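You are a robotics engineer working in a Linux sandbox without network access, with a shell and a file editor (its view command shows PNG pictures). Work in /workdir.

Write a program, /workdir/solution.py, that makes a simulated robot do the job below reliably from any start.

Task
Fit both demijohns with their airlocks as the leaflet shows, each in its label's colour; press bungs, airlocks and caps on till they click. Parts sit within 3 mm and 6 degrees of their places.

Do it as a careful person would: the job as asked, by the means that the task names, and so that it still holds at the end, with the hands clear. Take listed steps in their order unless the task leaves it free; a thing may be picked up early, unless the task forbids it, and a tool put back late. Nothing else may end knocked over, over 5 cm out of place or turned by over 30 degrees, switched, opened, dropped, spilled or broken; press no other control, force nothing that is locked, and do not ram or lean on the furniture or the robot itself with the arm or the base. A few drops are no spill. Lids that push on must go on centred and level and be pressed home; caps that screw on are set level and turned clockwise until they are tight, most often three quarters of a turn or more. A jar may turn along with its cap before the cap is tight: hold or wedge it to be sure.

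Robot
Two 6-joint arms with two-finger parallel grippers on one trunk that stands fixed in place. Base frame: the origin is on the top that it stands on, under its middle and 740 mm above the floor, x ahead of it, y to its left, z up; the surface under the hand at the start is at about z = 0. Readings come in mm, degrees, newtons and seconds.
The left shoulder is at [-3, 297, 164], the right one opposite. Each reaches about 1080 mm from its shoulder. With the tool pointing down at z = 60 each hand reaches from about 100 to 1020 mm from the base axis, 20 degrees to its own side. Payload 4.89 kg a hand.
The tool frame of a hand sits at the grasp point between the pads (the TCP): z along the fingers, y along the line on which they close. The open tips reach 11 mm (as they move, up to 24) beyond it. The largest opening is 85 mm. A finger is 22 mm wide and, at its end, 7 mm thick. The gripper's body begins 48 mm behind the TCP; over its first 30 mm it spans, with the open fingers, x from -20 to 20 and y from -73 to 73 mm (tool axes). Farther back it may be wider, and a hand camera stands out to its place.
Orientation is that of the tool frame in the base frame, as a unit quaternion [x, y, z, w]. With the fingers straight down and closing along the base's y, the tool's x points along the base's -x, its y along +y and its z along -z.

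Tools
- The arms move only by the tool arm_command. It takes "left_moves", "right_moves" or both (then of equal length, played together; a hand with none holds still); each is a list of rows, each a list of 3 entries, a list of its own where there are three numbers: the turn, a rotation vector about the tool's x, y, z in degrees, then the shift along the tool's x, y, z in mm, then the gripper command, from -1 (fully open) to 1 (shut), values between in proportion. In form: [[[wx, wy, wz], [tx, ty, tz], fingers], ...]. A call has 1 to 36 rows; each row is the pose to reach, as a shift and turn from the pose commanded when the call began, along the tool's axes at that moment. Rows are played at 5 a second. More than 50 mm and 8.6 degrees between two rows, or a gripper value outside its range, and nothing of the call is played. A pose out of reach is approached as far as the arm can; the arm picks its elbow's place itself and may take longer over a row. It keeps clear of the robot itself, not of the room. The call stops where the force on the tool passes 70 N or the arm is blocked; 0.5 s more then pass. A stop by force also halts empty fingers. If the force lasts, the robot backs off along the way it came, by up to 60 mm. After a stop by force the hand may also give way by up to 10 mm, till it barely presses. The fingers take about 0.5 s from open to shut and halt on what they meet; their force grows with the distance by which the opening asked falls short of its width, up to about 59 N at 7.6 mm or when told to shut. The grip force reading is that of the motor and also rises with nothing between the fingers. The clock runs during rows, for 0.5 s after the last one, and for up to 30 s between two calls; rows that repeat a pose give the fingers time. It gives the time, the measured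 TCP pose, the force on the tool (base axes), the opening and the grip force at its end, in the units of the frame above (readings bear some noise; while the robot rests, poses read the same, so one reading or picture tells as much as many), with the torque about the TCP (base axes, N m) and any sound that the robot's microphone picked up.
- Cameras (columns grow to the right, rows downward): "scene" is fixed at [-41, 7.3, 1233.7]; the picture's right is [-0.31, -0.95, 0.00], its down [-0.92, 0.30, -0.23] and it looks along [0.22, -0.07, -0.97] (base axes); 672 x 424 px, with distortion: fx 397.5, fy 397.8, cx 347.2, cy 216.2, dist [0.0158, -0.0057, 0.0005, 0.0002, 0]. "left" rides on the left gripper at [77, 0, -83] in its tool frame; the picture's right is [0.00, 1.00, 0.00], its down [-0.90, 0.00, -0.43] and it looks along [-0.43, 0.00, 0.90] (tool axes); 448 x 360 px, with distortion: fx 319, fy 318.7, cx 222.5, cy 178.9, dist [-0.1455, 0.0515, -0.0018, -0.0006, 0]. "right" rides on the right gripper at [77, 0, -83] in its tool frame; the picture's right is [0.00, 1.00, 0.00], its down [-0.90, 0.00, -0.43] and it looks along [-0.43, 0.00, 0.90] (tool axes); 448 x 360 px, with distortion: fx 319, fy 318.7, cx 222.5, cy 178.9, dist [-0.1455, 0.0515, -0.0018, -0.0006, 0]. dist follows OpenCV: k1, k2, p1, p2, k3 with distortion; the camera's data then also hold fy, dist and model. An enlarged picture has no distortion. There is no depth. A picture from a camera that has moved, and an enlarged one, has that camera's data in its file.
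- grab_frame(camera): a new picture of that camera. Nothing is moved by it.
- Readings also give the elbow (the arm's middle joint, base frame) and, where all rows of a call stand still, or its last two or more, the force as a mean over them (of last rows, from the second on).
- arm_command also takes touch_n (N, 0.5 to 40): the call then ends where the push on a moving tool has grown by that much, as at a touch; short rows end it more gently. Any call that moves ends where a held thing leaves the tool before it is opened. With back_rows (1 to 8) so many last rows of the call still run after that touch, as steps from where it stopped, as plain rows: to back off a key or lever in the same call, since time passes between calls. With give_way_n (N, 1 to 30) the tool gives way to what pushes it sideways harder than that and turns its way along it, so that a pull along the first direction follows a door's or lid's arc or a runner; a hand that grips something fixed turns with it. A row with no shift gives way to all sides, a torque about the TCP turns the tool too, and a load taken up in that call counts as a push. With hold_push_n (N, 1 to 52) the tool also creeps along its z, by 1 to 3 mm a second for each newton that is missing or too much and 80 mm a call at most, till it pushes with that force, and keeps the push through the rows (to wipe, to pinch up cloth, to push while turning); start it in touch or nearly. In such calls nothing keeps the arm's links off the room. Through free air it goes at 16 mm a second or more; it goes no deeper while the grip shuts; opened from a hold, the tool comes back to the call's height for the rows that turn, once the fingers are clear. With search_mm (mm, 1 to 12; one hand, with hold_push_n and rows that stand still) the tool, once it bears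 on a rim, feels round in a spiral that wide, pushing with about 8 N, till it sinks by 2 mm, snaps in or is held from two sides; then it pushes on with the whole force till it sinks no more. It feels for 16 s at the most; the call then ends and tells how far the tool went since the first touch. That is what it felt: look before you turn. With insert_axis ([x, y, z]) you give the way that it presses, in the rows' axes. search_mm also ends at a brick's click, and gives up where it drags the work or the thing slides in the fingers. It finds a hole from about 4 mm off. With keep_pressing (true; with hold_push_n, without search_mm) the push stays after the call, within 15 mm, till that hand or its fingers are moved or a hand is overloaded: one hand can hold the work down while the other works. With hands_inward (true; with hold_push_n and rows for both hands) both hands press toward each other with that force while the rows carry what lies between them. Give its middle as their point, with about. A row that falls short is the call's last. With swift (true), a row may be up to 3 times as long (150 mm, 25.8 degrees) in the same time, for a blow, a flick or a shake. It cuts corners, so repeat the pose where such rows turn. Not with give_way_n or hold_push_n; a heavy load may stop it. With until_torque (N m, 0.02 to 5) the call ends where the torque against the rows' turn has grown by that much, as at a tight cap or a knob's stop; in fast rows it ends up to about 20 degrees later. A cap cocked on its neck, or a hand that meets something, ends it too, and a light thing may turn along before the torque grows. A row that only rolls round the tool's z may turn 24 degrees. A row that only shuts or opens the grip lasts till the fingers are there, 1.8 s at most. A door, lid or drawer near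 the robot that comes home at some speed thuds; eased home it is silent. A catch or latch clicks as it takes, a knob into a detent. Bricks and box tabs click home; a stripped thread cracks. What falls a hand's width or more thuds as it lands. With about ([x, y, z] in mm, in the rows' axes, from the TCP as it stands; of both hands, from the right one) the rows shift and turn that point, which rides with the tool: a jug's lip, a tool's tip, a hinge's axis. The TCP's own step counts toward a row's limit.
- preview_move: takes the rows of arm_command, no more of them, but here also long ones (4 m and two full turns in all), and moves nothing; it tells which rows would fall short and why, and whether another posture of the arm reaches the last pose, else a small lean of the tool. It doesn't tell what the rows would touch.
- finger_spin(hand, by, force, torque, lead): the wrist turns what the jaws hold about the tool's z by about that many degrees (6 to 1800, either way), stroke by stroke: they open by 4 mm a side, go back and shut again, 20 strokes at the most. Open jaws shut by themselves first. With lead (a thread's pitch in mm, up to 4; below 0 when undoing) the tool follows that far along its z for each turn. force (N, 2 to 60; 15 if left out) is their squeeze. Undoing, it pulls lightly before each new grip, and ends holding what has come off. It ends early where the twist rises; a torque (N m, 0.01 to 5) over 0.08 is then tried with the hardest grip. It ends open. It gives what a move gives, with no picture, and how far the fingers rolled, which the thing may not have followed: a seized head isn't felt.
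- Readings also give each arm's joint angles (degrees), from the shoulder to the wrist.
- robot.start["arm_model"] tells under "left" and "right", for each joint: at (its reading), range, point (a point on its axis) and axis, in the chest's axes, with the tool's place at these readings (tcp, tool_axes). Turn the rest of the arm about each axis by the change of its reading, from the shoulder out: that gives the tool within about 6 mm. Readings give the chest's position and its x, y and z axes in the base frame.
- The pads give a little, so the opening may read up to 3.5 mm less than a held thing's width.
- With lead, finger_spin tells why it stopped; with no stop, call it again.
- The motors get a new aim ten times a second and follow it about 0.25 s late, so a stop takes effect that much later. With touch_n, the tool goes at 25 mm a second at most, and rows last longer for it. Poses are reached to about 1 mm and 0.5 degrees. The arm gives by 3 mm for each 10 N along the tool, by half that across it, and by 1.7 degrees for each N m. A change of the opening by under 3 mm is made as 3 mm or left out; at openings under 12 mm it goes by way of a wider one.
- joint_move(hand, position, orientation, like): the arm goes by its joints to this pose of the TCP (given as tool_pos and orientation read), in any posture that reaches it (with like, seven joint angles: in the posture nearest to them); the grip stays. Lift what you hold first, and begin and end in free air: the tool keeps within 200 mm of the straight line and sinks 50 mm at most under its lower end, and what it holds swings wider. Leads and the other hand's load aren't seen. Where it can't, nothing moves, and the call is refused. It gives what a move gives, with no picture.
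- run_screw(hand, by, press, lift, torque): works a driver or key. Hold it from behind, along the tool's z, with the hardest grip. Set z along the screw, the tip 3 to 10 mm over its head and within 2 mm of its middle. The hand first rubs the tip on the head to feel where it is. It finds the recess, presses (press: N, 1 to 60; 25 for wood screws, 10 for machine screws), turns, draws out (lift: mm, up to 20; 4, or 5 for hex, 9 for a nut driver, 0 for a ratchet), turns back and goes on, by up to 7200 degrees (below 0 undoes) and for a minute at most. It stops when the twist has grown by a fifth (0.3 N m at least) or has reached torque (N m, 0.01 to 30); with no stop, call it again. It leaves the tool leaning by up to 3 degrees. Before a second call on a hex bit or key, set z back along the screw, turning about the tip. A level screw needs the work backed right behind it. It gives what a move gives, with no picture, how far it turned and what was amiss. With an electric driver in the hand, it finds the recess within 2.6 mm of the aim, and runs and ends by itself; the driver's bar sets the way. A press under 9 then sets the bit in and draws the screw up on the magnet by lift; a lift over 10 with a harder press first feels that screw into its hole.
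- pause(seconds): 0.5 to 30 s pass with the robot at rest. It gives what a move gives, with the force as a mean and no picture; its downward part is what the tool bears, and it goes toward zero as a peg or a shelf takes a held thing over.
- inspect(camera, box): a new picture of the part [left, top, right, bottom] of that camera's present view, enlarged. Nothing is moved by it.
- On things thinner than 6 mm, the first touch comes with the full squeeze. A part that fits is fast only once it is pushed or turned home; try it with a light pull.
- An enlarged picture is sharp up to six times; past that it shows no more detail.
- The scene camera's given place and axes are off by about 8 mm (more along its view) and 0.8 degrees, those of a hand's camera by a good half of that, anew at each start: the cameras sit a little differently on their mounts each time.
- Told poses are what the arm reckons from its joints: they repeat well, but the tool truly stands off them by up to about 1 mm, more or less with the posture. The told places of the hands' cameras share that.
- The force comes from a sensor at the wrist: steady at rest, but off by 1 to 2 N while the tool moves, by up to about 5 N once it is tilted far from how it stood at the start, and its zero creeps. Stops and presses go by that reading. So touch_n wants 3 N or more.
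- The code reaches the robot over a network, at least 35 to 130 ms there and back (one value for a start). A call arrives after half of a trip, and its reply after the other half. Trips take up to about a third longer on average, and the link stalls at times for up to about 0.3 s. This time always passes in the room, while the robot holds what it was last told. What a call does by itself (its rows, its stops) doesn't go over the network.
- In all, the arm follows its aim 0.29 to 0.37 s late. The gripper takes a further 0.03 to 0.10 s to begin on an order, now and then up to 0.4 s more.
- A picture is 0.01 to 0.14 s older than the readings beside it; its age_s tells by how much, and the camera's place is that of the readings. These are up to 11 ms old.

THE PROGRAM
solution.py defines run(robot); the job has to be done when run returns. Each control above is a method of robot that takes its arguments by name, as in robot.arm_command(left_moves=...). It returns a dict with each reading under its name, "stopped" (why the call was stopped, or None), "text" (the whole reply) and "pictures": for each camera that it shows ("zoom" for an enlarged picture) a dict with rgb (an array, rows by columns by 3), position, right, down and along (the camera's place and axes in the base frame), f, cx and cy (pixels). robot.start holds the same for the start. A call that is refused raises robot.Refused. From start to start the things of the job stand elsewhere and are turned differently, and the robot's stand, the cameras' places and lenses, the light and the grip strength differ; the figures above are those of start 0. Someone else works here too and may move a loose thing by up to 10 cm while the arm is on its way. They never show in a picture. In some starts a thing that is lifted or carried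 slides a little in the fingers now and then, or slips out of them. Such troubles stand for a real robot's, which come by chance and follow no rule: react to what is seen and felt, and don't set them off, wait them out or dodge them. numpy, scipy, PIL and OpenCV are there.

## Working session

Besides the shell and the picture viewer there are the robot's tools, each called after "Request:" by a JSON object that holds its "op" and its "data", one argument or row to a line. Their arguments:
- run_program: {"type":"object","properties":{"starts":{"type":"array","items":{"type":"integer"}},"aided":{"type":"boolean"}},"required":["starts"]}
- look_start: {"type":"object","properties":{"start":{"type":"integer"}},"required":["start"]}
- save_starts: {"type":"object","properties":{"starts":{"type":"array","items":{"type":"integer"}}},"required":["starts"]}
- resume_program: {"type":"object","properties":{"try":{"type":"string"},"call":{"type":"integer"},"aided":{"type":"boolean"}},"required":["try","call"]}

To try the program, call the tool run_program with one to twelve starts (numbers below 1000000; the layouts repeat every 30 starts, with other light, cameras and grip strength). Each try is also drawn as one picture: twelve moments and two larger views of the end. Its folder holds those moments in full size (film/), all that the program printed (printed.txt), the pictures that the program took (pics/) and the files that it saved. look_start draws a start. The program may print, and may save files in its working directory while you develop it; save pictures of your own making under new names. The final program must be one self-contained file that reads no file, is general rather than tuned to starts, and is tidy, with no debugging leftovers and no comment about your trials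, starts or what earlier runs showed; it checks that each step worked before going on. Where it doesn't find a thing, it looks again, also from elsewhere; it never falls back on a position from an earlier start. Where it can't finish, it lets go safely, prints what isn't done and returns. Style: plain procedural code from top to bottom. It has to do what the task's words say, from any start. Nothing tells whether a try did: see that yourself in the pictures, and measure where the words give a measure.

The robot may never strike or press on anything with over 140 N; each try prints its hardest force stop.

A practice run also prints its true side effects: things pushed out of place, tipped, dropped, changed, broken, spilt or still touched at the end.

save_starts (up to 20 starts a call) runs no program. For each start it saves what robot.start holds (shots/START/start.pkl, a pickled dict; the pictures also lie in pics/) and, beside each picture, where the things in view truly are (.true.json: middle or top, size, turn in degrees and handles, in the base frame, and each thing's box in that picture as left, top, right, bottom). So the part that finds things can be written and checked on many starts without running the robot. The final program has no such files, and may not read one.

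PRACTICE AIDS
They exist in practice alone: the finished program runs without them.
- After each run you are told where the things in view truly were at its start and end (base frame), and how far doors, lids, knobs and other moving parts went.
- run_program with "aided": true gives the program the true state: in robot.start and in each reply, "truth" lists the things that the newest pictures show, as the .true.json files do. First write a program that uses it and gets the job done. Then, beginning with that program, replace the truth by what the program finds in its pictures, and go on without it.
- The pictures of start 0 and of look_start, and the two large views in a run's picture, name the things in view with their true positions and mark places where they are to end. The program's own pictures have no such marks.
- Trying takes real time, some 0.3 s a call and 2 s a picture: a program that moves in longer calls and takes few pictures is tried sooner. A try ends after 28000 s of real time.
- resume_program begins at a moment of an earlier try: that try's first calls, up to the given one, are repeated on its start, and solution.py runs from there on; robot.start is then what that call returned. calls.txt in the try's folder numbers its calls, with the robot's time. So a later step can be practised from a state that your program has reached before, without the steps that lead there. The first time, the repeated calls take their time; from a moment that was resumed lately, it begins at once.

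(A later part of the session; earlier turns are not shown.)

```bash
cd /workdir && cat src/p7_search.py dev/tail.py dev/stress.py dev/brief.sh
```

```text
# ---------------------------------------------------------------- finding things

SURVEY = np.array([[-14.0, -2, 80, 53, 96, -13], [25, -14, 100, 65, 111, -63], [27, -9, 91, 100, 99, -154],
                   [37, -10, 93, 71, 80, 36], [7, -38, 104, 65, 66, 97]])
UNSEEN = box(make_pose(np.eye(3), [530, 100, 0]), [350, 600, 275])
STEPS = ("bung", "airlock", "cup", "cap")
SEATS = {"bung": -1.0, "airlock": 31.0, "cup": 43.0, "cap": 68.0}
AIRLOCK_RIM = 70.0
TOP_CIRCLES = {None: (0, 15, 22.5), "bung": (14, 19, 22), "airlock": (70, 15, 19), "cup": (70, 15, 19)}


def seat_pose(neck, kind):
    return make_pose(np.eye(3), neck + SEATS[kind] * UP)


def part_solids(kind, pose):
    return [drum(pose, *hull) for hull in HULLS[kind]]


def standing_solids(job):
    fitted = [solid for colour, neck in job["necks"].items() for kind in job["fitted"][colour]
              for solid in part_solids(kind, seat_pose(neck, kind))]
    return job["tall"] + fitted


def known_solids(job):
    loose = [solid for part in job["parts"] for solid in part_solids(part["kind"], part["pose"])]
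    wall = box(make_pose(np.eye(3), [job["wall"] + 500, 0, 0]), [500, 2000, 2000])
    return standing_solids(job) + job["low"] + loose + [wall]


def eyes_round(place, distance, elevations, headings=range(0, 360, 30)):
    return np.array([place + turn([0, 0, heading]) @ turn([0, -elevation, 0]) @ [distance, 0, 0]
                     for elevation in elevations for heading in headings])


def blocked_share(eye, place, solids, rods):
    """The share of the lines of sight to a place that run through solids or rods."""
    ends = place + np.vstack([18 * ring(8), [[0, 0, 0]] * 2])
    lines = (eye + np.linspace(0.08, 0.95, 40)[:, None, None] * (ends - eye)).reshape(-1, 3)
    gaps = [solid_distance(solid, lines) for solid in solids]
    gaps += [rod_distance(a, b, lines[None])[0] - radius for a, b, radius in rods]
    return (np.min(gaps, 0).reshape(40, -1).min(0) < 0).mean()


def look_at(job, place, eyes, size, hands=HANDS, dislike=0.0):
    """An enlarged picture of a place from one of the eyes, or None if none of them can be reached."""
    solids, options = standing_solids(job) + job["low"] + MAST, []
    rolls = [make_pose(turn([0, 0, roll]), [0, 0, 0]) for roll in range(0, 360, 30)]
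    for hand in hands:
        other = other_hand(hand)
        blocked = np.array([blocked_share(eye, place, solids, arm_rods(other, PARKED)) for eye in eyes])
        to_tool = np.linalg.inv(job["mount"][hand] @ job["fix"][hand])
        joints = joints_for(hand, [pose_along(eye, place - eye) @ roll @ to_tool for eye in eyes for roll in rolls])
        room, own = checker(job, hand, 85, other_joints=PARKED, floor=60)(joints)
        costs = (joint_cost(joints, joints_now(job, hand)) + joint_cost(joints_now(job, other), PARKED)
                 + np.repeat(500 * blocked + dislike, len(rolls)) + job["rng"].uniform(0, 15, len(joints)))
        usable = (room > 20) & (own > 8) & np.repeat(blocked < 0.55, len(rolls))
        options += [(costs[k], hand, joints[k], eyes[k // len(rolls)]) for k in np.flatnonzero(usable)]
    options = [(hand, joints) for _, hand, joints, eye in sorted(options, key=lambda option: option[0])[:40]
               if blocked_share(eye, place, [], skeleton(hand, joints)[1].values()) == 0]
    for hand, joints in options[::3][:4]:
        job["opening"][hand] = 85
        if reach(job, hand, joints):
            return zoom_on(job, hand, place, size)
    return None


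def survey(job, hand, spread):
    """Pictures of the bench from above; spread varies the places that they are taken from."""
    pictures = []
    job["opening"][hand] = 85
    for joints in SURVEY:
        choices = joints + spread * job["rng"].normal(0, [1, 1, 1, 1, 1, 5], (30, 6))
        room, own = checker(job, hand, 85, other_joints=PARKED)(choices)
        if reach(job, hand, choices[np.argmax(np.minimum(np.minimum(room, own), 15))]):
            pictures.append(take(job, hand))
    return pictures


def learn_bench(job):
    """Calibrates both hand cameras and finds the board, the easel and the blocks; False without the board."""
    pictures = {hand: [] for hand in HANDS}
    for spread in (0, 6, 9):
        fixes = []
        for hand in HANDS:
            pictures[hand] += survey(job, hand, spread)
            if not pictures[hand]:
                return False
            fixes.append(calibrate(pictures[hand]))
            job["fix"][hand] = np.eye(4) if fixes[-1] is None else fixes[-1]
            job["wood"][hand] = np.median([colour_ratios(p["rgb"])[:200] for p in pictures[hand]], axis=(0, 1, 2))
        views = [dict(p, pose=p["told"] @ job["fix"][h], wood=job["wood"][h]) for h in HANDS for p in pictures[h]]
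        board_score, board = find_board(views)
        easel_score, easel = find_easel(views)
        if board_score > 0.5 and easel_score > 0.25 and all(fix is not None for fix in fixes):
            break
    if board_score < 0.5:
        return False
    job["unlabelled"] = [apply(board, [0, side * NECK_SPACING / 2, NECK_TOP]) for side in (1, -1)]
    job["tall"] = [solid for neck in job["unlabelled"] for solid in demijohn_solids(neck)] + easel_solids(easel)
    job["tall"].append(box(shifted(board, 40 * UP), [22, 30, 40]))
    job["board"] = box(shifted(board, BOARD_HALF[2] * UP), BOARD_HALF)
    note_loose_things(job, views)
    return True


def note_loose_things(job, pictures):
    job["low"] = [job["board"]]
    for block in BLOCKS:
        score, pose = find_block(pictures, block)
        if score > 0.35:
            job["low"].append(box(shifted(pose, block["half"][2] * UP), block["half"]))
    job["spots"] = sightings(pictures, standing_solids(job))


def read_labels(job):
    """Tells the demijohns apart by the colours of their labels; False if they can't be read."""
    areas = np.zeros((2, 2))
    for heading in (180, 130, 230, 70, 290, 0):
        for k, neck in enumerate(job["unlabelled"]):
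            place = neck * [1, 1, 0] + turn([0, 0, heading]) @ [68, 0, 70]
            picture = look_at(job, place, eyes_round(place, 280, (45, 55), heading + np.array([-25, 0, 25])), 150)
            if picture is not None:
                areas[k] += label_tints(picture, neck)
        straight, crossed = areas[0, 0] + areas[1, 1], areas[0, 1] + areas[1, 0]
        if max(straight, crossed) > 3 * min(straight, crossed) + 150:
            job["necks"] = dict(zip(COLOURS, job["unlabelled"][::1 if straight > crossed else -1]))
            return True
    return False


def look_down(job, place, hands):
    return look_at(job, place, np.array([place + height * UP for height in (190, 220, 260)]), 70, hands, [0, 30, 60])


def measure_neck(job, colour, hand):
    """The neck's place as this arm finds it, from straight above; None if it doesn't show."""
    rise, inner, outer = TOP_CIRCLES[([None] + job["fitted"][colour])[-1]]
    for _ in range(3):
        if (colour, hand) in job["measured"]:
            break
        top = job["necks"][colour] + rise * UP
        picture = look_down(job, top, [hand])
        if picture is not None:
            middle, plainness = circles_centre(picture, top, inner, outer)
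            if plainness > 0.12:
                job["necks"][colour] = middle - rise * UP
                if np.linalg.norm(middle - top) < 3:
                    job["measured"][colour, hand] = middle - rise * UP
    return job["measured"].get((colour, hand))


def settle(pictures, kind, colour, guess):
    """The best pose near a guess: as it rests, unless it fits clearly better when free. Gives (score, edge share, pose)."""
    level = refine(pictures, kind, colour, guess, np.eye(3)[:2], UP)
    gains, areas = match(pictures, kind, colour, level)
    if kind == "cup":
        share, pose = fit_edges(pictures, kind, level, 3 * np.eye(3)[:2], 6 * UP)
        return 2.2 * gains.sum() * share ** 2, share, pose
    free = refine(pictures, kind, colour, level, np.eye(3), level[:3, :2].T)
    oddness = angle_between(free[:3, 2], level[:3, 2]) / 40 + abs(free[2, 3] - level[2, 3]) / 12
    toll = (0.015 if kind == "airlock" else 0.025 + 0.12 * min(oddness, 1)) * areas.sum()
    gain, pose = max((gains.sum(), level), (match(pictures, kind, colour, free)[0].sum() - toll, free),
                     key=lambda option: option[0])
    share, _ = fit_edges(pictures, kind, pose, 3 * np.eye(3)[:2], 6 * UP)
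    return gain * np.sqrt(share), share, pose


def recognise(job, pictures, place, tint):
    """The part that the pictures show at a place, or None."""
    for picture in pictures:
        unhidden(picture)[hidden_mask(picture, job["tall"])] = 0
        for part in job["parts"]:
            unhidden(picture)[np.maximum(*draw_part(picture, part["kind"], part["pose"])) > 0] = 0
    levels = [0.0] + [2 * solid["half"][2] for solid in job["low"] if solid_distance(solid, place * [1, 1, 0]) < 15]
    shifts = np.vstack([level_grid([-42, -42], [43, 43], 1.5, z).reshape(-1, 3) for z in levels])
    kinds = ([("cup", None)] + [("airlock", colour) for colour in COLOURS] if tint == "white"
             else [(kind, tint) for kind in ("bung", "airlock", "cap")])
    options = []
    for kind, colour in kinds:
        astray = np.maximum(np.linalg.norm(shifts[:, :2], axis=1) - (30 if kind == "airlock" else 12), 0)
        guesses = [max((best_shift(pictures, kind, colour, resting(kind, place, tilt, heading), shifts, 15 * astray)
                        for heading in (range(0, 360, 20) if tilt % 180 else [0])), key=lambda guess: guess[0])
                   for tilt in REST_TILTS[kind]]
        options += [(score, kind, colour, pose) for score, pose in guesses]
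    options = [(*settle(pictures, kind, colour, pose), kind, colour)
               for _, kind, colour, pose in sorted(options, key=lambda option: -option[0])[:4]]
    _, share, pose, kind, colour = max(options, key=lambda option: option[0])
    gains, areas = match(pictures, kind, colour, pose)
    shows = gains.sum() > max(0.4 * areas.sum(), 120) and (gains > 0.15 * areas - 40).all()
    return {"kind": kind, "colour": colour, "pose": pose} if shows and share > (0.34 if kind == "cup" else 0.22) else None


def find_mouth(job, part, pictures):
    """Tells the open end of a cup or cap from its closed one, and turns its pose over if they were mixed up."""
    kind, pose = part["kind"], part["pose"]
    for end in (1, -1) if abs(pose[2, 2]) < 0.5 else ():
        heading = np.degrees(np.arctan2(end * pose[1, 2], end * pose[0, 2]))
        eyes = eyes_round(pose[:3, 3], 250, (40, 55), heading + np.array([-25, 0, 25]))
        pictures = pictures + [look_at(job, pose[:3, 3], eyes, 150)]
    if sum(mouth_vote(picture, kind, pose) for picture in pictures if picture is not None) < 0:
        part["pose"] = pose @ np.diag([1, -1, -1, 1])


def two_views(job, place):
    """Two close pictures of a place from different sides; fewer if it is hemmed in."""
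    eyes = eyes_round(place, 260, (50, 65, 80))
    dislike, pictures = np.repeat([0.0, 70, 140], 12), []
    for _ in range(2):
        picture = look_at(job, place, eyes, 150, dislike=dislike)
        if picture is None:
            break
        pictures.append(picture)
        between_views = np.array([angle_between(eye - place, picture["pose"][:3, 3] - place) for eye in eyes])
        eyes, dislike = eyes[between_views > 22], (dislike + 6 * np.maximum(55 - between_views, 0))[between_views > 22]
    return pictures


def examine(job, spot):
    """Looks closely at a spot, and lists the part that is there."""
    pictures = two_views(job, spot["place"])
    part = recognise(job, pictures, spot["place"], spot["colour"]) if pictures else None
    job["spots"] = [other for other in job["spots"] if other is not spot and not (part is None and same_spot(other, spot))]
    if part is None:
        job["barren"].append(spot)
    else:
        alike = known_parts(job, part["kind"], part["colour"])
        for old in alike[:-1] if part["kind"] == "cup" else alike:
            forget(job, old)
        if part["kind"] in ("cup", "cap"):
            find_mouth(job, part, pictures)
        job["parts"].append(part)
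        job["wall"] = max(job["wall"], outline_points(part["kind"], part["pose"])[:, 0].max())


def same_spot(a, b):
    return a["colour"] == b["colour"] and np.linalg.norm(a["place"] - b["place"]) < 18


def known_parts(job, kind, colour):
    return [part for part in job["parts"] if part["kind"] == kind and part["colour"] in (colour, None)]


def forget(job, part):
    job["parts"] = [other for other in job["parts"] if other is not part]


def examine_spots(job, wanted, limit):
    """Goes through the likeliest spots that no known part accounts for, till the wanted (kind, colour) are known."""
    for _ in range(limit):
        missing = [(kind, colour) for kind, colour in wanted
                   if len(known_parts(job, kind, colour)) < (wanted.count((kind, colour)) if colour is None else 1)]
        colours = {colour for _, colour in missing} | {"white" for kind, _ in missing if kind in ("airlock", "cup")}
        known = [solid for part in job["parts"] for solid in part_solids(part["kind"], part["pose"])]
        spots = [spot for spot in job["spots"] if spot["colour"] in colours
                 and all(solid_distance(solid, spot["place"]) > 10 for solid in known)]
        if not spots:
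            return
        examine(job, min(spots, key=lambda spot: sum(same_spot(spot, other) for other in job["barren"])))


def named(kind, colour):
    """A part's kind and its own colour; the cups have none."""
    return kind, None if kind == "cup" else colour


def search(job, kind, colour, near):
    """The known parts of a kind; while there is none, looks round a place if one is given, then all over the bench."""
    if near is not None and not known_parts(job, kind, colour):
        place, pictures = np.array([near[0], near[1], 20.0]), []
        eyes = eyes_round(place, 430, (60, 75, 88))
        for _ in range(2):
            picture = look_at(job, place, eyes, 1000)
            if picture is not None:
                pictures.append(picture)
                eyes = eyes[np.linalg.norm(eyes - picture["pose"][:3, 3], axis=1) > 170]
        job["spots"] = sightings(pictures, standing_solids(job))
        examine_spots(job, [named(kind, colour)], 2)
    for spread in (0, 6, 9, 12):
        if not known_parts(job, kind, colour):
            note_loose_things(job, [picture for hand in HANDS for picture in survey(job, hand, spread)])
            examine_spots(job, [named(kind, colour)], 5)
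    return known_parts(job, kind, colour)


# ================================================================ DEV ONLY
import pickle, time, traceback, functools
np.set_printoptions(precision=1, suppress=True, linewidth=200)
DEV = {"depth": 0, "truth": {}, "pics": [], "job": None, "events": []}

def _t(job): return f"[{job['reading']['clock']:6.1f}]" if job else ""
_LOG = open("log.txt", "w")
def _say(*a): print(_t(DEV["job"]), " " * DEV["depth"], *a, file=_LOG, flush=True)
def _axis(p): return f"{p[:3,3]} tilt {angle_between(p[:3,2],UP):.0f} hd {np.degrees(np.arctan2(p[1,2],p[0,2])):.0f}"
def _truth(kind, colour, place, fresh=True):
    name = {"cup": "bubble cup", "cap": f"{colour} airlock cap"}.get(kind, f"{colour} {kind}")
    ts = [t for t in DEV.get("last", []) if t["name"] == name]
    if not ts: return "T?"
    t = min(ts, key=lambda t: np.linalg.norm(np.array(t["centre"]) - place))
    return f"err {place - np.array(t['centre'])} Ttilt {t['tilt']}"

_call = call
def call(job, name, **arguments):
    DEV["job"] = job; DEV["n"] = DEV.get("n", 0) + 1
    p0 = {h: np.array(job["reading"][h + "_tool_pos"]) for h in HANDS}
    reply = _call(job, name, **arguments)
    if "truth" in reply: DEV["last"] = reply["truth"]
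    heard = [l for l in reply["text"].splitlines() if l.startswith(("heard", "felt", "search"))]
    st = reply.get("stopped")
    if (st and "as much as was asked" not in st and "search_mm" not in arguments) or heard: _say("!! call", DEV["n"], (st or "")[:110], heard)
    far = [l[55:] for l in reply["text"].splitlines() if "out of reach" in l]
    if far: _say("!! FAR", DEV["n"], far)
    if "search_mm" in arguments:
        h = "left" if "left_moves" in arguments else "right"
        _say("SEARCH", np.array(reply[h + "_tool_pos"]) - p0[h], (st or "")[30:70])
    return reply

_take = take
def take(job, hand, box_px=None):
    p = _take(job, hand, box_px); p["n"] = DEV["n"]; p["truth"] = DEV.get("last"); p["ctx"] = list(DEV.get("stack", [])); DEV["pics"].append(p); return p

def _wrap(name, after=None, before=None):
    f = globals()[name]
    @functools.wraps(f)
    def g(*a, **k):
        if before: _say(name, ">", before(*a, **k))
        DEV["depth"] += 1; DEV.setdefault("stack", []).append(name); t0 = time.process_time()
        try: r = f(*a, **k)
        finally: DEV["depth"] -= 1; DEV["stack"].pop()
        if after:
            s = after(r, *a, **k)
            if s is not None: _say(name, s, f"#{DEV.get('n')} cpu {time.process_time()-t0:.1f}")
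        return r
    globals()[name] = g

def _last_pic(**k): DEV["pics"][-1].update(k)
def _m(kind, colour, pose):
    g, a = match(DEV["pics"][-1:], kind, colour, pose); _last_pic(fit=(kind, colour, pose)); return f"m {g[0]/max(a[0],1):.2f}/{a[0]:.0f}"
def _rec(r, job, pictures, place, tint):
    pictures[0]["rec"] = dict(ns=[p["n"] for p in pictures], place=place, tint=tint, parts=[dict(q) for q in job["parts"]], low=list(job["low"]), found=r and dict(r))
    if r is None: return f"NONE at {place} {tint} ({len(pictures)} pics)"
    g, a = match(pictures, r["kind"], r["colour"], r["pose"])
    for p in pictures: p["fit"] = (r["kind"], r["colour"], r["pose"])
    return f"{r['colour']} {r['kind']} {_axis(r['pose'])} m {np.round(g/a*100)} {_truth(r['kind'], r['colour'], r['pose'][:3,3])}"
def _grip(g): return None if g is None else f"{g[:3,3]} pitch {(180-np.degrees(np.arctan2(g[0,2],g[2,2]))+180)%360-180:.1f}"
_sih = seen_in_hand
def seen_in_hand(picture, part, grip):
    r = _sih(picture, part, grip); DEV["gain"] = r[1]; return r
def _slid(r, job, hold):
    hand, part = hold["hand"], hold["part"]
    if part["kind"] == "cup": return None
    pose = tool_pose(job, hand) @ hold["grip"]; _last_pic(fit=(part["kind"], part["colour"], pose))
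    return f"{'SLID' if r else 'ok'} gain {DEV['gain']:.2f} {_grip(hold['grip'])} w {job['reading'][hand + '_grip_width']} tilt {angle_between(pose[:3,2],UP):.0f} {_truth(part['kind'], part['colour'], pose[:3,3])}"
_wrap("learn_bench", lambda r, job: f"{r} necks {job.get('unlabelled')} low {[s['pose'][:2,3] for s in job['low']]} spots {len(job['spots'])}")
_wrap("calibrate", lambda r, *a: "NONE" if r is None else None)
_wrap("label_tints", lambda r, *a: f"{r}")
_wrap("read_labels", lambda r, job: f"{r} {job['necks']}")
_wrap("recognise", _rec)
_wrap("find_mouth", lambda r, job, part, p: f"{_axis(part['pose'])} {_truth(part['kind'], part['colour'], part['pose'][:3,3])} votes {np.round(DEV.pop('votes', []), 2).tolist()}")
_wrap("mouth_vote", lambda r, p, kind, pose: (DEV.setdefault("votes", []).append(r), p.update(fit=(kind, None, pose)), None)[2])
_wrap("search", lambda r, job, kind, colour, near: None if r else "NOT FOUND")
_wrap("note_loose_things", lambda r, job, p: f"spots {len(job['spots'])}")
_wrap("look_at", lambda r, job, place, *a, **k: f"NONE {place}" if r is None else None)
_wrap("travel", lambda r, job, hand, goal, load=None: None if r else f"FAILED {hand} {goal} from {joints_now(job, hand)}")
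_wrap("circles_centre", lambda r, p, guess, i, o: (p.setdefault("circles", []).append((r[0], i, o)), f"{r[0]} d {r[0]-guess} plain {r[1]:.2f} r{i}")[1])
_wrap("choose_plan", lambda r, job, part, seat: "NONE" if r is None else f"{r['hand']} w{r['rule']['width']} cost {r['cost']:.1f} direct {r['direct']} grip {_grip(r['grip'])} open {r['opening']} lean {angle_between(r['tool'][:3,2],-UP):.0f} park {r['other_joints'][0]}")
_wrap("still_there", lambda r, job, hand, part: f"{r} {_axis(part['pose'])} {_m(part['kind'], part['colour'], part['pose'])} {_truth(part['kind'], part['colour'], part['pose'][:3,3])}")
_wrap("has_slid", _slid)
_wrap("follow", lambda r, job, hand, path, **k: None if r else f"SHORT {tool_pose(job, hand)[:3,3] - path[-1][:3,3]} {job['reading'][hand + '_contact_force']}")
_wrap("pick_up", lambda r, *a: "NONE" if r is None else None)
_wrap("lower", lambda r, job, hand, tool, *a: f"above {r:.1f} w {job['reading'][hand + '_grip_width']} F {job['reading'][hand + '_contact_force']}")
_wrap("put_down", lambda r, *a: "done", lambda *a: "")
_wrap("set_on_seat", lambda r, job, hold, seat: "STILL HELD" if holding(job, hold) else None)
_wrap("press_home", lambda r, job, hand, kind, seat: f"{r}")
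_wrap("cup_offset", lambda r, job, hand, neck: f"{r} {_truth('cup', None, neck + 43 * UP + (0 if r is None else r))}")
_wrap("centre_cup", lambda r, *a: f"{r}")
_wrap("fit", lambda r, job, kind, colour: f"=== {colour} {kind} {r}", lambda job, kind, colour: f"{colour} {kind}")

_run = run
def run(robot):
    try: _run(robot)
    except Exception: traceback.print_exc(); print(traceback.format_exc())
    finally:
        job = DEV["job"]
        for p in DEV["pics"]:
            p.pop("tints", None); p.pop("unhidden", None); p.pop("edges", None)
            if p["wood"] is None: p["wood"] = job["wood"][p["hand"]]; p["pose"] = p["told"] @ job["fix"][p["hand"]]
        pickle.dump({"pics": DEV["pics"], "job": {k: v for k, v in job.items() if k not in ("robot", "reading")}}, open("dump.pkl", "wb"))
        print("calls", DEV.get("n"), "pics", len(DEV["pics"]), "cpu", round(time.process_time()), "clock", job["reading"]["clock"])

# ================================================================ DEV ONLY: forced drops
DEV["srng"] = None; DEV["dropped"] = set()
DROP_CHANCE = {"bung": 0.3, "airlock": 0.3, "cup": 0.75, "cap": 0.75}
_pick_up2 = pick_up
def pick_up(job, part, plan):
    if DEV["srng"] is None: DEV["srng"] = np.random.default_rng(int(abs(job["unlabelled"][0]).sum() * 1000))
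    key = (part["kind"], len([c for c in COLOURS if part["kind"] in job["fitted"][c]]))
    DEV["drop"] = None
    if key not in DEV["dropped"]:
        DEV["dropped"].add(key)
        if DEV["srng"].random() < DROP_CHANCE[part["kind"]]:
            DEV["drop"] = ("lift" if DEV["srng"].random() < 0.35 else "travel", plan)
    return _pick_up2(job, part, plan)
_play2 = play
def play(job, hand, poses, **options):
    st = DEV.get("stack", []); drop = DEV.get("drop")
    if drop and hand == drop[1]["hand"] and holding(job, drop[1]) and job["opening"][hand] == drop[1]["rule"]["squeeze"] and len(poses) > 4 and (
            (drop[0] == "lift" and st[-1:] == ["follow"]) or (drop[0] == "travel" and st[-1:] == ["travel"])):
        DEV["drop"] = None
        k = int(DEV["srng"].integers(2 if drop[0] == "travel" else min(4, len(poses) - 2), min(len(poses), 30)))
        seq = (list(poses) + [poses[-1]] * 3)[:k + 2]
        rows = rows_for(job, hand, seq + [seq[-1]] * 4)
        for r in rows[k:k + 3]: r[2] = float(np.clip(1 - (drop[1]["rule"]["width"] + 10) / 42.5, -1, 1))
        call(job, "arm_command", **{hand + "_moves": rows})
        _say("FORCED DROP", drop[1]["rule"]["kind"], drop[0], k, len(poses), seq[-1][:3, 3], "w", job["reading"][hand + "_grip_width"])
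        job["reading"]["stopped"] = "the held thing left the tool"
        return False
    return _play2(job, hand, poses, **options)
# usage: brief.sh run-prefix  -> unusual lines of each log
for d in /workdir/runs/$1_start*; do echo "== $(basename $d) $(tr '\n' ' ' < $d/printed.txt | cut -c1-200)"; grep -E "FAILED|SHORT|NONE|LOST|False|NOT FOUND|STILL|FAR|SLID|force on|blocked|thud|SEARCH|put_down done|press_home None|centre_cup None" $d/log.txt | grep -v "direct False" | sed -E 's/ +/ /g; s/ cpu [0-9.]+//; s/; the commanded.*\[/ [/' | cut -c1-${2:-130} | head -${3:-14}; done
```

```bash
cd /workdir && cat src/p3_move.py src/p6_bench.py
```

```text
# ---------------------------------------------------------------- moving

ABOVE_PARTS = 40.0


def call(job, name, **arguments):
    reply = getattr(job["robot"], name)(**arguments)
    if "left_tool_pos" in reply:
        job["reading"] = reply
    heard = " ".join(line for line in reply["text"].splitlines() if line.startswith("heard"))
    job["clicked"] |= "snap" in heard or "click" in heard
    return reply


def tool_pose(job, hand):
    reading = job["reading"]
    return make_pose(Rotation.from_quat(reading[hand + "_orientation"]).as_matrix(), reading[hand + "_tool_pos"])


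def joints_now(job, hand):
    return np.delete(np.array(job["reading"][hand + "_joint angles"], float), 2)


def other_hand(hand):
    return HANDS[hand == "left"]


def rows_for(job, hand, poses):
    back = np.linalg.inv(tool_pose(job, hand))
    fingers = float(np.clip(1 - job["opening"][hand] / 42.5, -1, 1))
    return [[turn_of((back @ pose)[:3, :3]).tolist(), (back @ pose)[:3, 3].tolist(), fingers] for pose in poses]


def play(job, hand, poses, **options):
    """Moves the hand through poses; False if a call was cut short."""
    calls = -(-len(poses) // 36)
    for chunk in np.array_split(np.array(poses), calls):
        if call(job, "arm_command", **{hand + "_moves": rows_for(job, hand, chunk)}, **options)["stopped"]:
            return False
    return True


def lost_hold(job):
    """Whether the last call was cut short because the hand came away from a thing that it touched."""
    return "left the tool" in (job["reading"].get("stopped") or "")


def straight(start, goal, step):
    distance, angle = apart(start, goal)
    count = int(max(distance / step, angle / 6)) + 1
    return [between(start, goal, (k + 1) / count) for k in range(count)]


def glide(job, hand, goal, step=25, **options):
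    """A straight move; True if the hand got there."""
    done = play(job, hand, straight(tool_pose(job, hand), goal, step) + [goal], **options)
    distance, angle = apart(tool_pose(job, hand), goal)
    return done and distance < 4 and angle < 2


def set_fingers(job, hand, opening):
    job["opening"][hand] = opening
    play(job, hand, [tool_pose(job, hand)] * 3)
    return job["reading"][hand + "_grip_width"]


def way_poses(hand, way):
    """Tool poses along a way, spaced to fit the rows and easing in and out of its corners."""
    poses = []
    for a, b in zip(way, way[1:]):
        line = joint_line(a, b, 0.5)
        tools = skeleton(hand, line)[0]
        steps = [max(d / 42, t / 7.4, np.abs(line[1] - line[0]).max() / 10)
                 for d, t in map(apart, tools, tools[1:])]
        length = np.r_[0, np.cumsum(steps)]
        marks = np.linspace(0, length[-1], int(length[-1]) + 2)
        marks = np.r_[marks[1] / 3, marks[1:-1], length[-1] - marks[1] / 3, length[-1]]
        shares = np.interp(marks, length, np.linspace(0, 1, len(line)))
        poses += list(skeleton(hand, a + shares[:, None] * (b - a))[0])
    return poses + poses[-1:]


def checker(job, hand, opening, load=None, other_joints=None, floor=ABOVE_PARTS, slack=8):
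    """The clearance of joint rows of one arm, as a function, for the room as it is known now."""
    other = other_hand(hand)
    rods = arm_rods(other, joints_now(job, other) if other_joints is None else other_joints)
    solids = known_solids(job)
    return lambda joints: clearance(hand, joints, solids, rods, opening, load, floor, slack)


def stands_at(job, hand, joints):
    distance, angle = apart(tool_pose(job, hand), skeleton(hand, joints)[0][0])
    return distance < 5 and angle < 2


def travel(job, hand, goal, load=None):
    """Takes the arm to these joint angles by a clear way; True if it got there."""
    for own_margin in (3, 12, 24):
        if stands_at(job, hand, goal):
            break
        opening = max(job["opening"][hand], job["reading"][hand + "_grip_width"])
        start = joints_for(hand, tool_pose(job, hand))[0]
        way = find_way(hand, start, goal, checker(job, hand, opening, load), load is not None, own_margin)
        if way is None:
            break
        if not play(job, hand, way_poses(hand, way)) and (load is not None or not lost_hold(job)):
            break
    return stands_at(job, hand, goal)


def reach(job, hand, goal, other_joints=PARKED):
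    """Takes the other arm out of the way, to other_joints, and this one to goal."""
    if not travel(job, other_hand(hand), other_joints):
        if not (travel(job, hand, PARKED) and travel(job, other_hand(hand), other_joints)):
            return False
    return travel(job, hand, goal)


# ---------------------------------------------------------------- seeing the bench

BENCH_LOW, BENCH_HIGH = np.array([-130.0, -750.0]), np.array([840.0, 750.0])
NECK_TOP, NECK_SPACING, BOARD_HALF = 198.0, 170.0, (72, 170, 8)
BLOCKS = [{"half": (68, 32, 10), "holes": 36, "bore": 28}, {"half": (72, 40, 14), "holes": 38, "bore": 11}]
SHEET_FOOT, SHEET_TOP, EASEL_BACK, SHEET_HALF = np.array([0, -96.0, 0]), np.array([0, 40.0, 265]), 96.0, 210.0


def level_map(pictures, images, z, step, feature):
    """A feature of the pictures, laid onto the level z and averaged over those that show each spot."""
    grid = level_grid(BENCH_LOW, BENCH_HIGH, step, z)
    total, count = np.zeros((2,) + grid.shape[:2], np.float32)
    for picture, image in zip(pictures, images):
        pixels = project(picture, grid)
        shown = sample(finger_mask(picture), pixels) == 0
        total += shown * feature(np.nan_to_num(sample(image, pixels)))
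        count += shown
    return total / (count + 0.3)


def best_layout(marks, step, headings, combine):
    """The pose on the bench at which marks (map, x, y) together score highest, and that score."""
    best = (-np.inf, None)
    for heading in headings:
        axes = turn([0, 0, heading])
        moved = [cv2.warpAffine(values, np.c_[np.eye(2), -(axes @ [x, y, 0])[1::-1] / step], values.shape[::-1])
                 for values, x, y in marks]
        scores = combine(moved, axis=0)
        cell = np.unravel_index(np.argmax(scores), scores.shape)
        if scores[cell] > best[0]:
            best = (scores[cell], make_pose(axes, [*(BENCH_LOW + step * np.array(cell)), 0]))
    return best


def find_board(pictures):
    """The board that holds the demijohns, by its four bright bolts on dark wood."""
    def bolt(flat):
        around = cv2.morphologyEx(flat, cv2.MORPH_OPEN, disc(9))
        return cv2.GaussianBlur(np.clip(flat[..., 0] - around[..., 0], 0, 1.2), (0, 0), 1.2) * (around[..., 1] > 0)

    images = [np.dstack([np.log(p["rgb"][..., 2] + 8.0), colour_ratios(p["rgb"])[..., 1] + 0.3 - p["wood"][1]])
              for p in pictures]
    bolts = np.sqrt(level_map(pictures, images, 20, 2, bolt))
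    marks = [(bolts, x, y) for x in (-60, 60) for y in (-158, 158)]
    return best_layout(marks, 2, np.arange(-90, 90, 1.0), np.mean)


def find_block(pictures, block):
    """A loose block, by its two dark holes in pale wood."""
    def hole(flat):
        around = cv2.morphologyEx(flat[..., 0], cv2.MORPH_CLOSE, disc(block["bore"] / 2 + 5))
        coloured = cv2.dilate(flat[..., 1], disc(block["bore"] / 2 + 5)) > 0.6
        depth = np.clip(around - flat[..., 0], 0, 1.2) * (around > -0.6) * ~coloured
        spot = cv2.GaussianBlur(depth, (0, 0), block["bore"] / 8)
        return np.maximum(spot - 2 * cv2.blur(depth, (block["bore"] + 7,) * 2) * (block["bore"] < 20), 0)

    images = [np.dstack([colour_ratios(p["rgb"])[..., 2] - p["wood"][2], np.max(list(tints(p).values()), 0)])
              for p in pictures]
    holes = level_map(pictures, images, 2 * block["half"][2], 2, hole)
    return best_layout([(holes, x * block["holes"], 0) for x in (-1, 1)], 2, np.arange(0, 180, 3.0), np.min)


def find_easel(pictures):
    """The leaflet's easel, by its leaning white sheet."""
    images = [cv2.morphologyEx(tints(p)["white"], cv2.MORPH_CLOSE, disc(25)) for p in pictures]
    marks = []
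    for share in (0.03, 0.25, 0.5, 0.75, 0.97):
        _, y, z = SHEET_FOOT + share * (SHEET_TOP - SHEET_FOOT)
        paper = level_map(pictures, images, z, 6, lambda flat: 2 * flat - 1)
        across = np.linspace(-0.97, 0.97, 11) * SHEET_HALF
        marks += [(paper, x, y) for x in across]
        if share < 0.1:
            marks += [(-paper, x, y - 11) for x in across] + [(-paper, x * (SHEET_HALF + 7), y) for x in (-1, 1) * 3]
    return best_layout(marks, 6, np.arange(-170, -10, 2.0), np.mean)


def easel_solids(easel):
    top, solids = SHEET_TOP, [box(easel, [SHEET_HALF, EASEL_BACK, 3])]
    for foot, half in ((SHEET_FOOT, SHEET_HALF), (np.array([0, EASEL_BACK, 0]), SHEET_HALF)):
        lean = turn([-np.degrees(np.arctan2(top[1] - foot[1], top[2])), 0, 0])
        solids.append(box(easel @ make_pose(lean, (top + foot) / 2), [half + 8, 10, np.linalg.norm(top - foot) / 2 + 8]))
    return solids


def demijohn_solids(neck):
    foot = make_pose(np.eye(3), neck * [1, 1, 0])
    return [drum(foot, radius, 0, top) for radius, top in ((63, 116), (53, 132), (41, 147), (30, 162), (22, NECK_TOP))]


def hidden_mask(picture, solids):
    """The pixels that these solids, the arms and the fingers cover."""
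    mask = finger_mask(picture).astype(np.uint8)
    corners = np.array(list(itertools.product((-1, 1), repeat=3)))
    shapes = []
    for solid in solids + MAST:
        half = solid["half"] + 4
        local = corners * half if len(half) == 3 else np.vstack([RIM * half[0] + z * half[1] * UP for z in (-1, 1)])
        points = apply(solid["pose"], local)
        shapes.append(np.vstack([points + share * (np.roll(points, k, 0) - points)
                                 for share in (0.25, 0.5) for k in (0, 1, 2, 4, len(points) // 2)]))
    for hand, joints in zip(HANDS, picture["joints"]):
        rods = arm_rods(hand, joints) if hand != picture["hand"] else skeleton(hand, joints)[1].values()
        shapes += [np.vstack([end + (radius + 6) * RIM @ picture["pose"][:3, :3].T for end in np.linspace(a, b, 8)])
                   for a, b, radius in rods]
    for points in shapes:
        ahead = points[(points - picture["pose"][:3, 3]) @ picture["pose"][:3, 2] > 20]
        if len(ahead) > 2:
            fill_hull(mask, project(picture, ahead), 1)
    return mask > 0


def sightings(pictures, solids):
    """Red, green and white spots that may be parts, the likeliest first."""
    spots = []
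    for picture in pictures:
        shown = ~hidden_mask(picture, solids)
        for colour, tint in tints(picture).items():
            solid = cv2.morphologyEx((shown & (tint > 0.62)).astype(np.uint8), cv2.MORPH_OPEN, disc(3))
            count, labels, stats, middles = cv2.connectedComponentsWithStats(solid)
            for k in range(1, count):
                place = on_level(picture, middles[k], 28 if colour == "white" else 18)[0]
                area = stats[k, 4] * (np.linalg.norm(place - picture["pose"][:3, 3]) / picture["focal"][0]) ** 2
                on_bench = (place[:2] > BENCH_LOW).all() and (place[:2] < BENCH_HIGH).all()
                if on_bench and (170 if colour == "white" else 70) < area < 5000:
                    strength = min(area / 400, 1) * tint[labels == k].mean() ** 4 * (0.5 if colour == "white" else 1)
                    spots.append({"place": place, "colour": colour, "strength": strength})
    support = [sum(b["strength"] for b in spots if np.linalg.norm(a["place"] - b["place"]) < 18) for a in spots]
    return [spots[k] for k in np.argsort(support)[::-1]]


def circles_centre(picture, guess, inner, outer):
    """The spot near a guess, seen from above, round which edges run in circles of these radii; and how plainly."""
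    grey = cv2.GaussianBlur(np.log(picture["rgb"].sum(2, dtype=np.float32) + 24), (0, 0), 1.0)
    slope = np.dstack([cv2.Sobel(grey, cv2.CV_32F, 1, 0), cv2.Sobel(grey, cv2.CV_32F, 0, 1)])
    slope /= np.sqrt((slope ** 2).sum(2, keepdims=True) + 0.1 ** 2)
    rim = project(picture, guess + ring(72)) - project(picture, guess)
    for reach, step in ((9, 0.4), (0.6, 0.1)):
        middles = guess + level_grid([-reach] * 2, [reach + 0.01] * 2, step, 0).reshape(-1, 3)
        pixels = project(picture, middles)[:, None, None] + np.arange(inner, outer, step + 0.1)[:, None, None] * rim
        outward = (np.nan_to_num(sample(slope, pixels)) * unit(rim)).sum(-1)
        scores = (outward.mean(2) ** 2).mean(1)
        guess = middles[np.argmax(scores)]
    return guess, scores.max()


def label_tints(picture, neck):
    """How much strong red and green, in mm2, the near side of a demijohn shows."""
    outward = ring(180)
    outward = outward[outward @ unit((picture["pose"][:3, 3] - neck) * [1, 1, 0]) > 0.35]
    points = neck * [1, 1, 0] + 60.5 * outward[:, None] + np.arange(40, 105)[:, None] * UP
    warm, yellow, _ = np.moveaxis(sample(colour_ratios(picture["rgb"]) - picture["wood"], project(picture, points)), -1, 0)
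    return 2.1 * np.array([((warm > 0.85) & (yellow > -0.4)).sum(), ((warm < -0.55) & (yellow > -0.2)).sum()])
```

```bash
cd /workdir && ls runs | tail -12; grep -E "choose_plan|SHORT|pick_up NONE|fit |recognise|FORCED" runs/028_start24/log.txt | sed -E 's/ +/ /g; s/ cpu [0-9.]+//' | cut -c1-170 | sed -n 8,60p
```

```text
027_start23
027_start24
027_start25
027_start26
028_start21
028_start23
028_start24
028_start25
028_start26
028_start27
028_start28
028_start29
[ 143.9] recognise None cup [308.1 450. 18. ] tilt 0 hd 0 m [ 92. 119.] err [0.1 1. 0. ] Ttilt 0 #62
[ 143.9] fit > red bung
[ 143.9] choose_plan right w42 cost 2.6 direct True grip [ 0. 0. 26.] pitch 0.0 open 62 lean 0 park -35.0 #62
[ 164.8] FORCED DROP bung travel 4 10 [369.1 177.3 275.5] w 36.8
[ 176.9] recognise red bung [393.7 230.9 17.5] tilt 59 hd 145 m [98. 96.] err [ 0.7 -0.1 -0.5] Ttilt 61 #81
[ 176.9] choose_plan right w42 cost 20.6 direct True grip [-13.5 0. 26. ] pitch 45.0 open 62 lean 14 park -35.0 #81
[ 225.3] fit === red bung True #104
[ 225.3] fit > green bung
[ 225.3] choose_plan left w42 cost 11.2 direct True grip [ 7.5 0. 26. ] pitch -15.0 open 62 lean 15 park -35.0 #104
[ 258.4] FORCED DROP bung travel 26 34 [359.1 27.2 287.7] w 37.2
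[ 272.6] recognise green bung [526.1 16.7 17.5] tilt 59 hd -9 m [93. 94.] err [-0.9 -0.3 -0.5] Ttilt 61 #124
[ 272.6] choose_plan left w42 cost 13.2 direct True grip [-13.5 0. 24.5] pitch 45.0 open 62 lean 14 park -35.0 #124
[ 331.0] fit === green bung True #149
[ 331.0] fit > red airlock
[ 331.0] choose_plan right w36 cost 19.6 direct True grip [13.5 0. 38. ] pitch -30.0 open 46 lean 60 park -35.0 #149
[ 355.9] FORCED DROP airlock travel 22 25 [316.5 110.4 344.4] w 28.8
[ 425.6] recognise red airlock [701.7 151.8 18.2] tilt 90 hd 57 m [80. 80.] err [-0.3 -0.2 0.2] Ttilt 90 #189
[ 425.6] choose_plan right w10 cost 2.3 direct False grip [-30. 0. 33.5] pitch -120.0 open 30 lean 30 park -35.0 #189
[ 476.8] recognise red airlock [ 480.9 -318.2 18.2] tilt 90 hd -121 m [89. 78.] err [ 0.9 -0.2 0.2] Ttilt 90 #212
[ 476.8] choose_plan right w36 cost 5.9 direct True grip [18. 0. 33.5] pitch -45.0 open 56 lean 45 park -35.0 #212
[ 522.7] fit === red airlock True #234
[ 522.7] fit > green airlock
[ 522.7] choose_plan right w10 cost 68.7 direct False grip [ 9. 0. 48.5] pitch 150.0 open 20 lean 61 park -35.0 #234
[ 537.8] follow SHORT [-0.9 -0.6 9.6] [2.4, 0.4, 1.4] #239
[ 540.5] pick_up NONE #241
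[ 559.9] recognise green airlock [ 285.5 -170.5 16.5] tilt 89 hd 175 m [ 83. 100.] err [-0.5 0.5 -1.5] Ttilt 90 #249
[ 559.9] choose_plan right w10 cost 75.0 direct False grip [-19.5 0. 42.5] pitch -135.0 open 15 lean 52 park -35.0 #249
[ 576.5] follow SHORT [0.5 0.5 5.2] [2.7, 0.0, 0.5] #252
[ 579.2] pick_up NONE #254
[ 595.2] recognise green airlock [ 282.4 -166.2 18.1] tilt 90 hd 165 m [82. 95.] err [-0.6 0.8 0.1] Ttilt 90 #262
[ 595.2] choose_plan right w36 cost 64.3 direct True grip [39. 0. 29.] pitch -75.0 open 46 lean 15 park -35.0 #262
[ 610.5] follow SHORT [0. 0.6 6.5] [0.3, 0.1, -0.6] #265
[ 613.3] pick_up NONE #267
[ 627.9] recognise green airlock [ 281.8 -166.1 17.6] tilt 89 hd 164 m [84. 94.] err [-1.2 0.9 -0.4] Ttilt 90 #275
[ 627.9] choose_plan left w36 cost 55.9 direct True grip [39. 0. 29.] pitch -75.0 open 41 lean 22 park 60.0 #275
[ 694.6] fit === green airlock True #300
[ 694.6] fit > red cup
[ 694.6] choose_plan left w21 cost 8.8 direct True grip [ 6. 0. 35.] pitch -15.0 open 41 lean 15 park -35.0 #300
[ 716.7] FORCED DROP cup travel 5 14 [250.6 65.5 308.7] w 14.8
[ 716.7] choose_plan left w21 cost 8.3 direct True grip [ 0. 0. 35.] pitch 0.0 open 41 lean 0 park -35.0 #309
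[ 757.4] fit === red cup True #328
[ 757.4] fit > green cup
[ 812.7] recognise None cup [153.1 189.9 10.5] tilt 90 hd 126 m [ 97. 117.] err [ 0.1 1.9 -0.5] Ttilt 90 #353
[ 830.4] choose_plan left w21 cost 24.3 direct True grip [-21. 0. 12.5] pitch 105.0 open 41 lean 15 park -35.0 #358
[ 847.3] FORCED DROP cup lift 7 10 [150. 192.5 141.5] w 14.8
[ 847.3] follow SHORT [ 0.1 -0.1 0.2] [0.6, -0.1, 0.1] #364
[ 848.4] pick_up NONE #365
[ 861.8] recognise None cup [111.7 247.2 10.5] tilt 90 hd 126 m [ 92. 119.] err [-1.3 1.2 -0.5] Ttilt 90 #373
[ 872.6] choose_plan left w21 cost 18.6 direct True grip [-21. 0. 24.5] pitch 75.0 open 41 lean 15 park -35.0 #377
[ 927.5] fit === green cup True #399
[ 927.5] fit > red cap
[ 927.5] choose_plan right w42 cost 1.4 direct True grip [ 0. 0. 18.5] pitch 0.0 open 62 lean 0 park -35.0 #399
[ 948.6] FORCED DROP cap travel 6 20 [ 481. -225.8 243.6] w 35.2
```

```bash
cd /workdir && grep -E "choose_plan|SHORT|pick_up NONE|fit |recognise|FORCED" runs/028_start27/log.txt | sed -E 's/ +/ /g; s/ cpu [0-9.]+//' | cut -c1-170 | sed -n 18,60p
```

```text
[ 353.4] fit > red airlock
[ 353.4] choose_plan right w36 cost 11.6 direct True grip [10.5 0. 18.5] pitch -75.0 open 56 lean 15 park -35.0 #148
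[ 412.8] fit === red airlock True #173
[ 412.8] fit > green airlock
[ 412.8] choose_plan right w36 cost 15.0 direct True grip [28.5 0. 21.5] pitch -90.0 open 56 lean 0 park -35.0 #173
[ 436.7] FORCED DROP airlock travel 19 21 [299. -60.6 331.7] w 29.7
[ 452.3] choose_plan right w36 cost 4.5 direct True grip [18. 0. 33.5] pitch -45.0 open 56 lean 45 park -35.0 #190
[ 565.4] recognise green airlock [ 462.4 -316.4 18.2] tilt 90 hd -15 m [82. 80.] err [-0.6 -0.4 0.2] Ttilt 90 #236
[ 565.4] choose_plan right w36 cost 5.0 direct True grip [24. 0. 29.] pitch -60.0 open 56 lean 30 park -35.0 #236
[ 612.5] fit === green airlock True #257
[ 612.5] fit > red cup
[ 612.5] choose_plan right w21 cost 5.1 direct True grip [ 0. 0. 35.] pitch 0.0 open 41 lean 0 park -35.0 #257
[ 631.7] FORCED DROP cup travel 5 14 [464.8 93.9 302.1] w 14.7
[ 631.7] choose_plan left w21 cost 5.3 direct True grip [ 0. 0. 35.] pitch 0.0 open 41 lean 0 park -35.0 #264
[ 650.1] pick_up NONE #270
[ 665.3] recognise None cup [415.1 159.8 10.5] tilt 90 hd -32 m [87. 85.] err [-0.9 -0.2 -0.5] Ttilt 90 #278
[ 676.9] choose_plan right w21 cost 17.3 direct True grip [21. 0. 24.5] pitch -75.0 open 41 lean 15 park -35.0 #282
[ 732.9] fit === red cup True #304
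[ 732.9] fit > green cup
[ 797.4] recognise None cup [432.1 451. 18. ] tilt 0 hd 0 m [125. 90.] err [-0.9 -0. 0. ] Ttilt 0 #331
[ 797.4] choose_plan left w21 cost 5.0 direct True grip [ 0. 0. 35.] pitch 0.0 open 41 lean 0 park -35.0 #331
[ 818.0] FORCED DROP cup travel 10 18 [419.9 60.8 323.1] w 14.7
[ 832.0] recognise None cup [404.7 159.7 10.5] tilt 90 hd 90 m [68. 72.] err [-0.3 -0.3 0.5] Ttilt 90 #346
[ 839.2] choose_plan left w21 cost 63.4 direct True grip [21. 0. 21.5] pitch -90.0 open 41 lean 15 park -35.0 #350
[ 848.5] follow SHORT [0.1 1.1 1.9] [-0.6, -0.1, 1.2] #353
[ 851.4] pick_up NONE #355
[ 863.9] recognise None cup [405.1 159.1 10.5] tilt 90 hd 89 m [66. 66.] err [ 0.1 -0.9 0.5] Ttilt 90 #363
[ 870.7] choose_plan left w21 cost 64.8 direct True grip [-21. 0. 21.5] pitch 90.0 open 41 lean 15 park -35.0 #367
[ 885.1] follow SHORT [-0.6 0.3 2.2] [-0.8, 0.0, 1.7] #370
[ 888.0] pick_up NONE #372
[ 900.7] recognise None cup [405.5 159.1 10.5] tilt 90 hd 89 m [63. 78.] err [ 0.5 -0.9 0.5] Ttilt 90 #380
[ 910.4] choose_plan right w21 cost 65.0 direct True grip [-21. 0. 21.5] pitch 90.0 open 41 lean 15 park -35.0 #384
[ 927.9] follow SHORT [-0.2 0.1 2.5] [0.0, 0.2, 1.4] #388
[ 930.9] pick_up NONE #390
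[ 943.5] recognise None cup [406. 158.5 10.5] tilt 90 hd -91 m [90. 90.] err [ 1. -1.5 0.5] Ttilt 90 #398
[ 956.1] choose_plan right w21 cost 65.4 direct True grip [21. 0. 21.5] pitch -90.0 open 41 lean 15 park -35.0 #402
[ 969.3] follow SHORT [-0.6 0.6 2.2] [0.3, 1.6, 0.7] #405
[ 972.1] pick_up NONE #407
[ 986.4] recognise None cup [405.2 158.8 10.5] tilt 90 hd 90 m [83. 77.] err [ 0.2 -1.2 0.5] Ttilt 90 #415
[ 999.1] choose_plan right w36 cost 46.5 direct False grip [ 0. 0. 21.] pitch -180.0 open 56 lean 30 park -35.0 #419
[1047.6] recognise None cup [ 481. -318.9 10.5] tilt 90 hd 119 m [96. 79.] err [ 0. -0.9 -0.5] Ttilt 90 #439
[1056.0] choose_plan right w21 cost 16.4 direct True grip [-21. 0. 24.5] pitch 75.0 open 41 lean 15 park -35.0 #443
[1105.1] fit === green cup True #464
```

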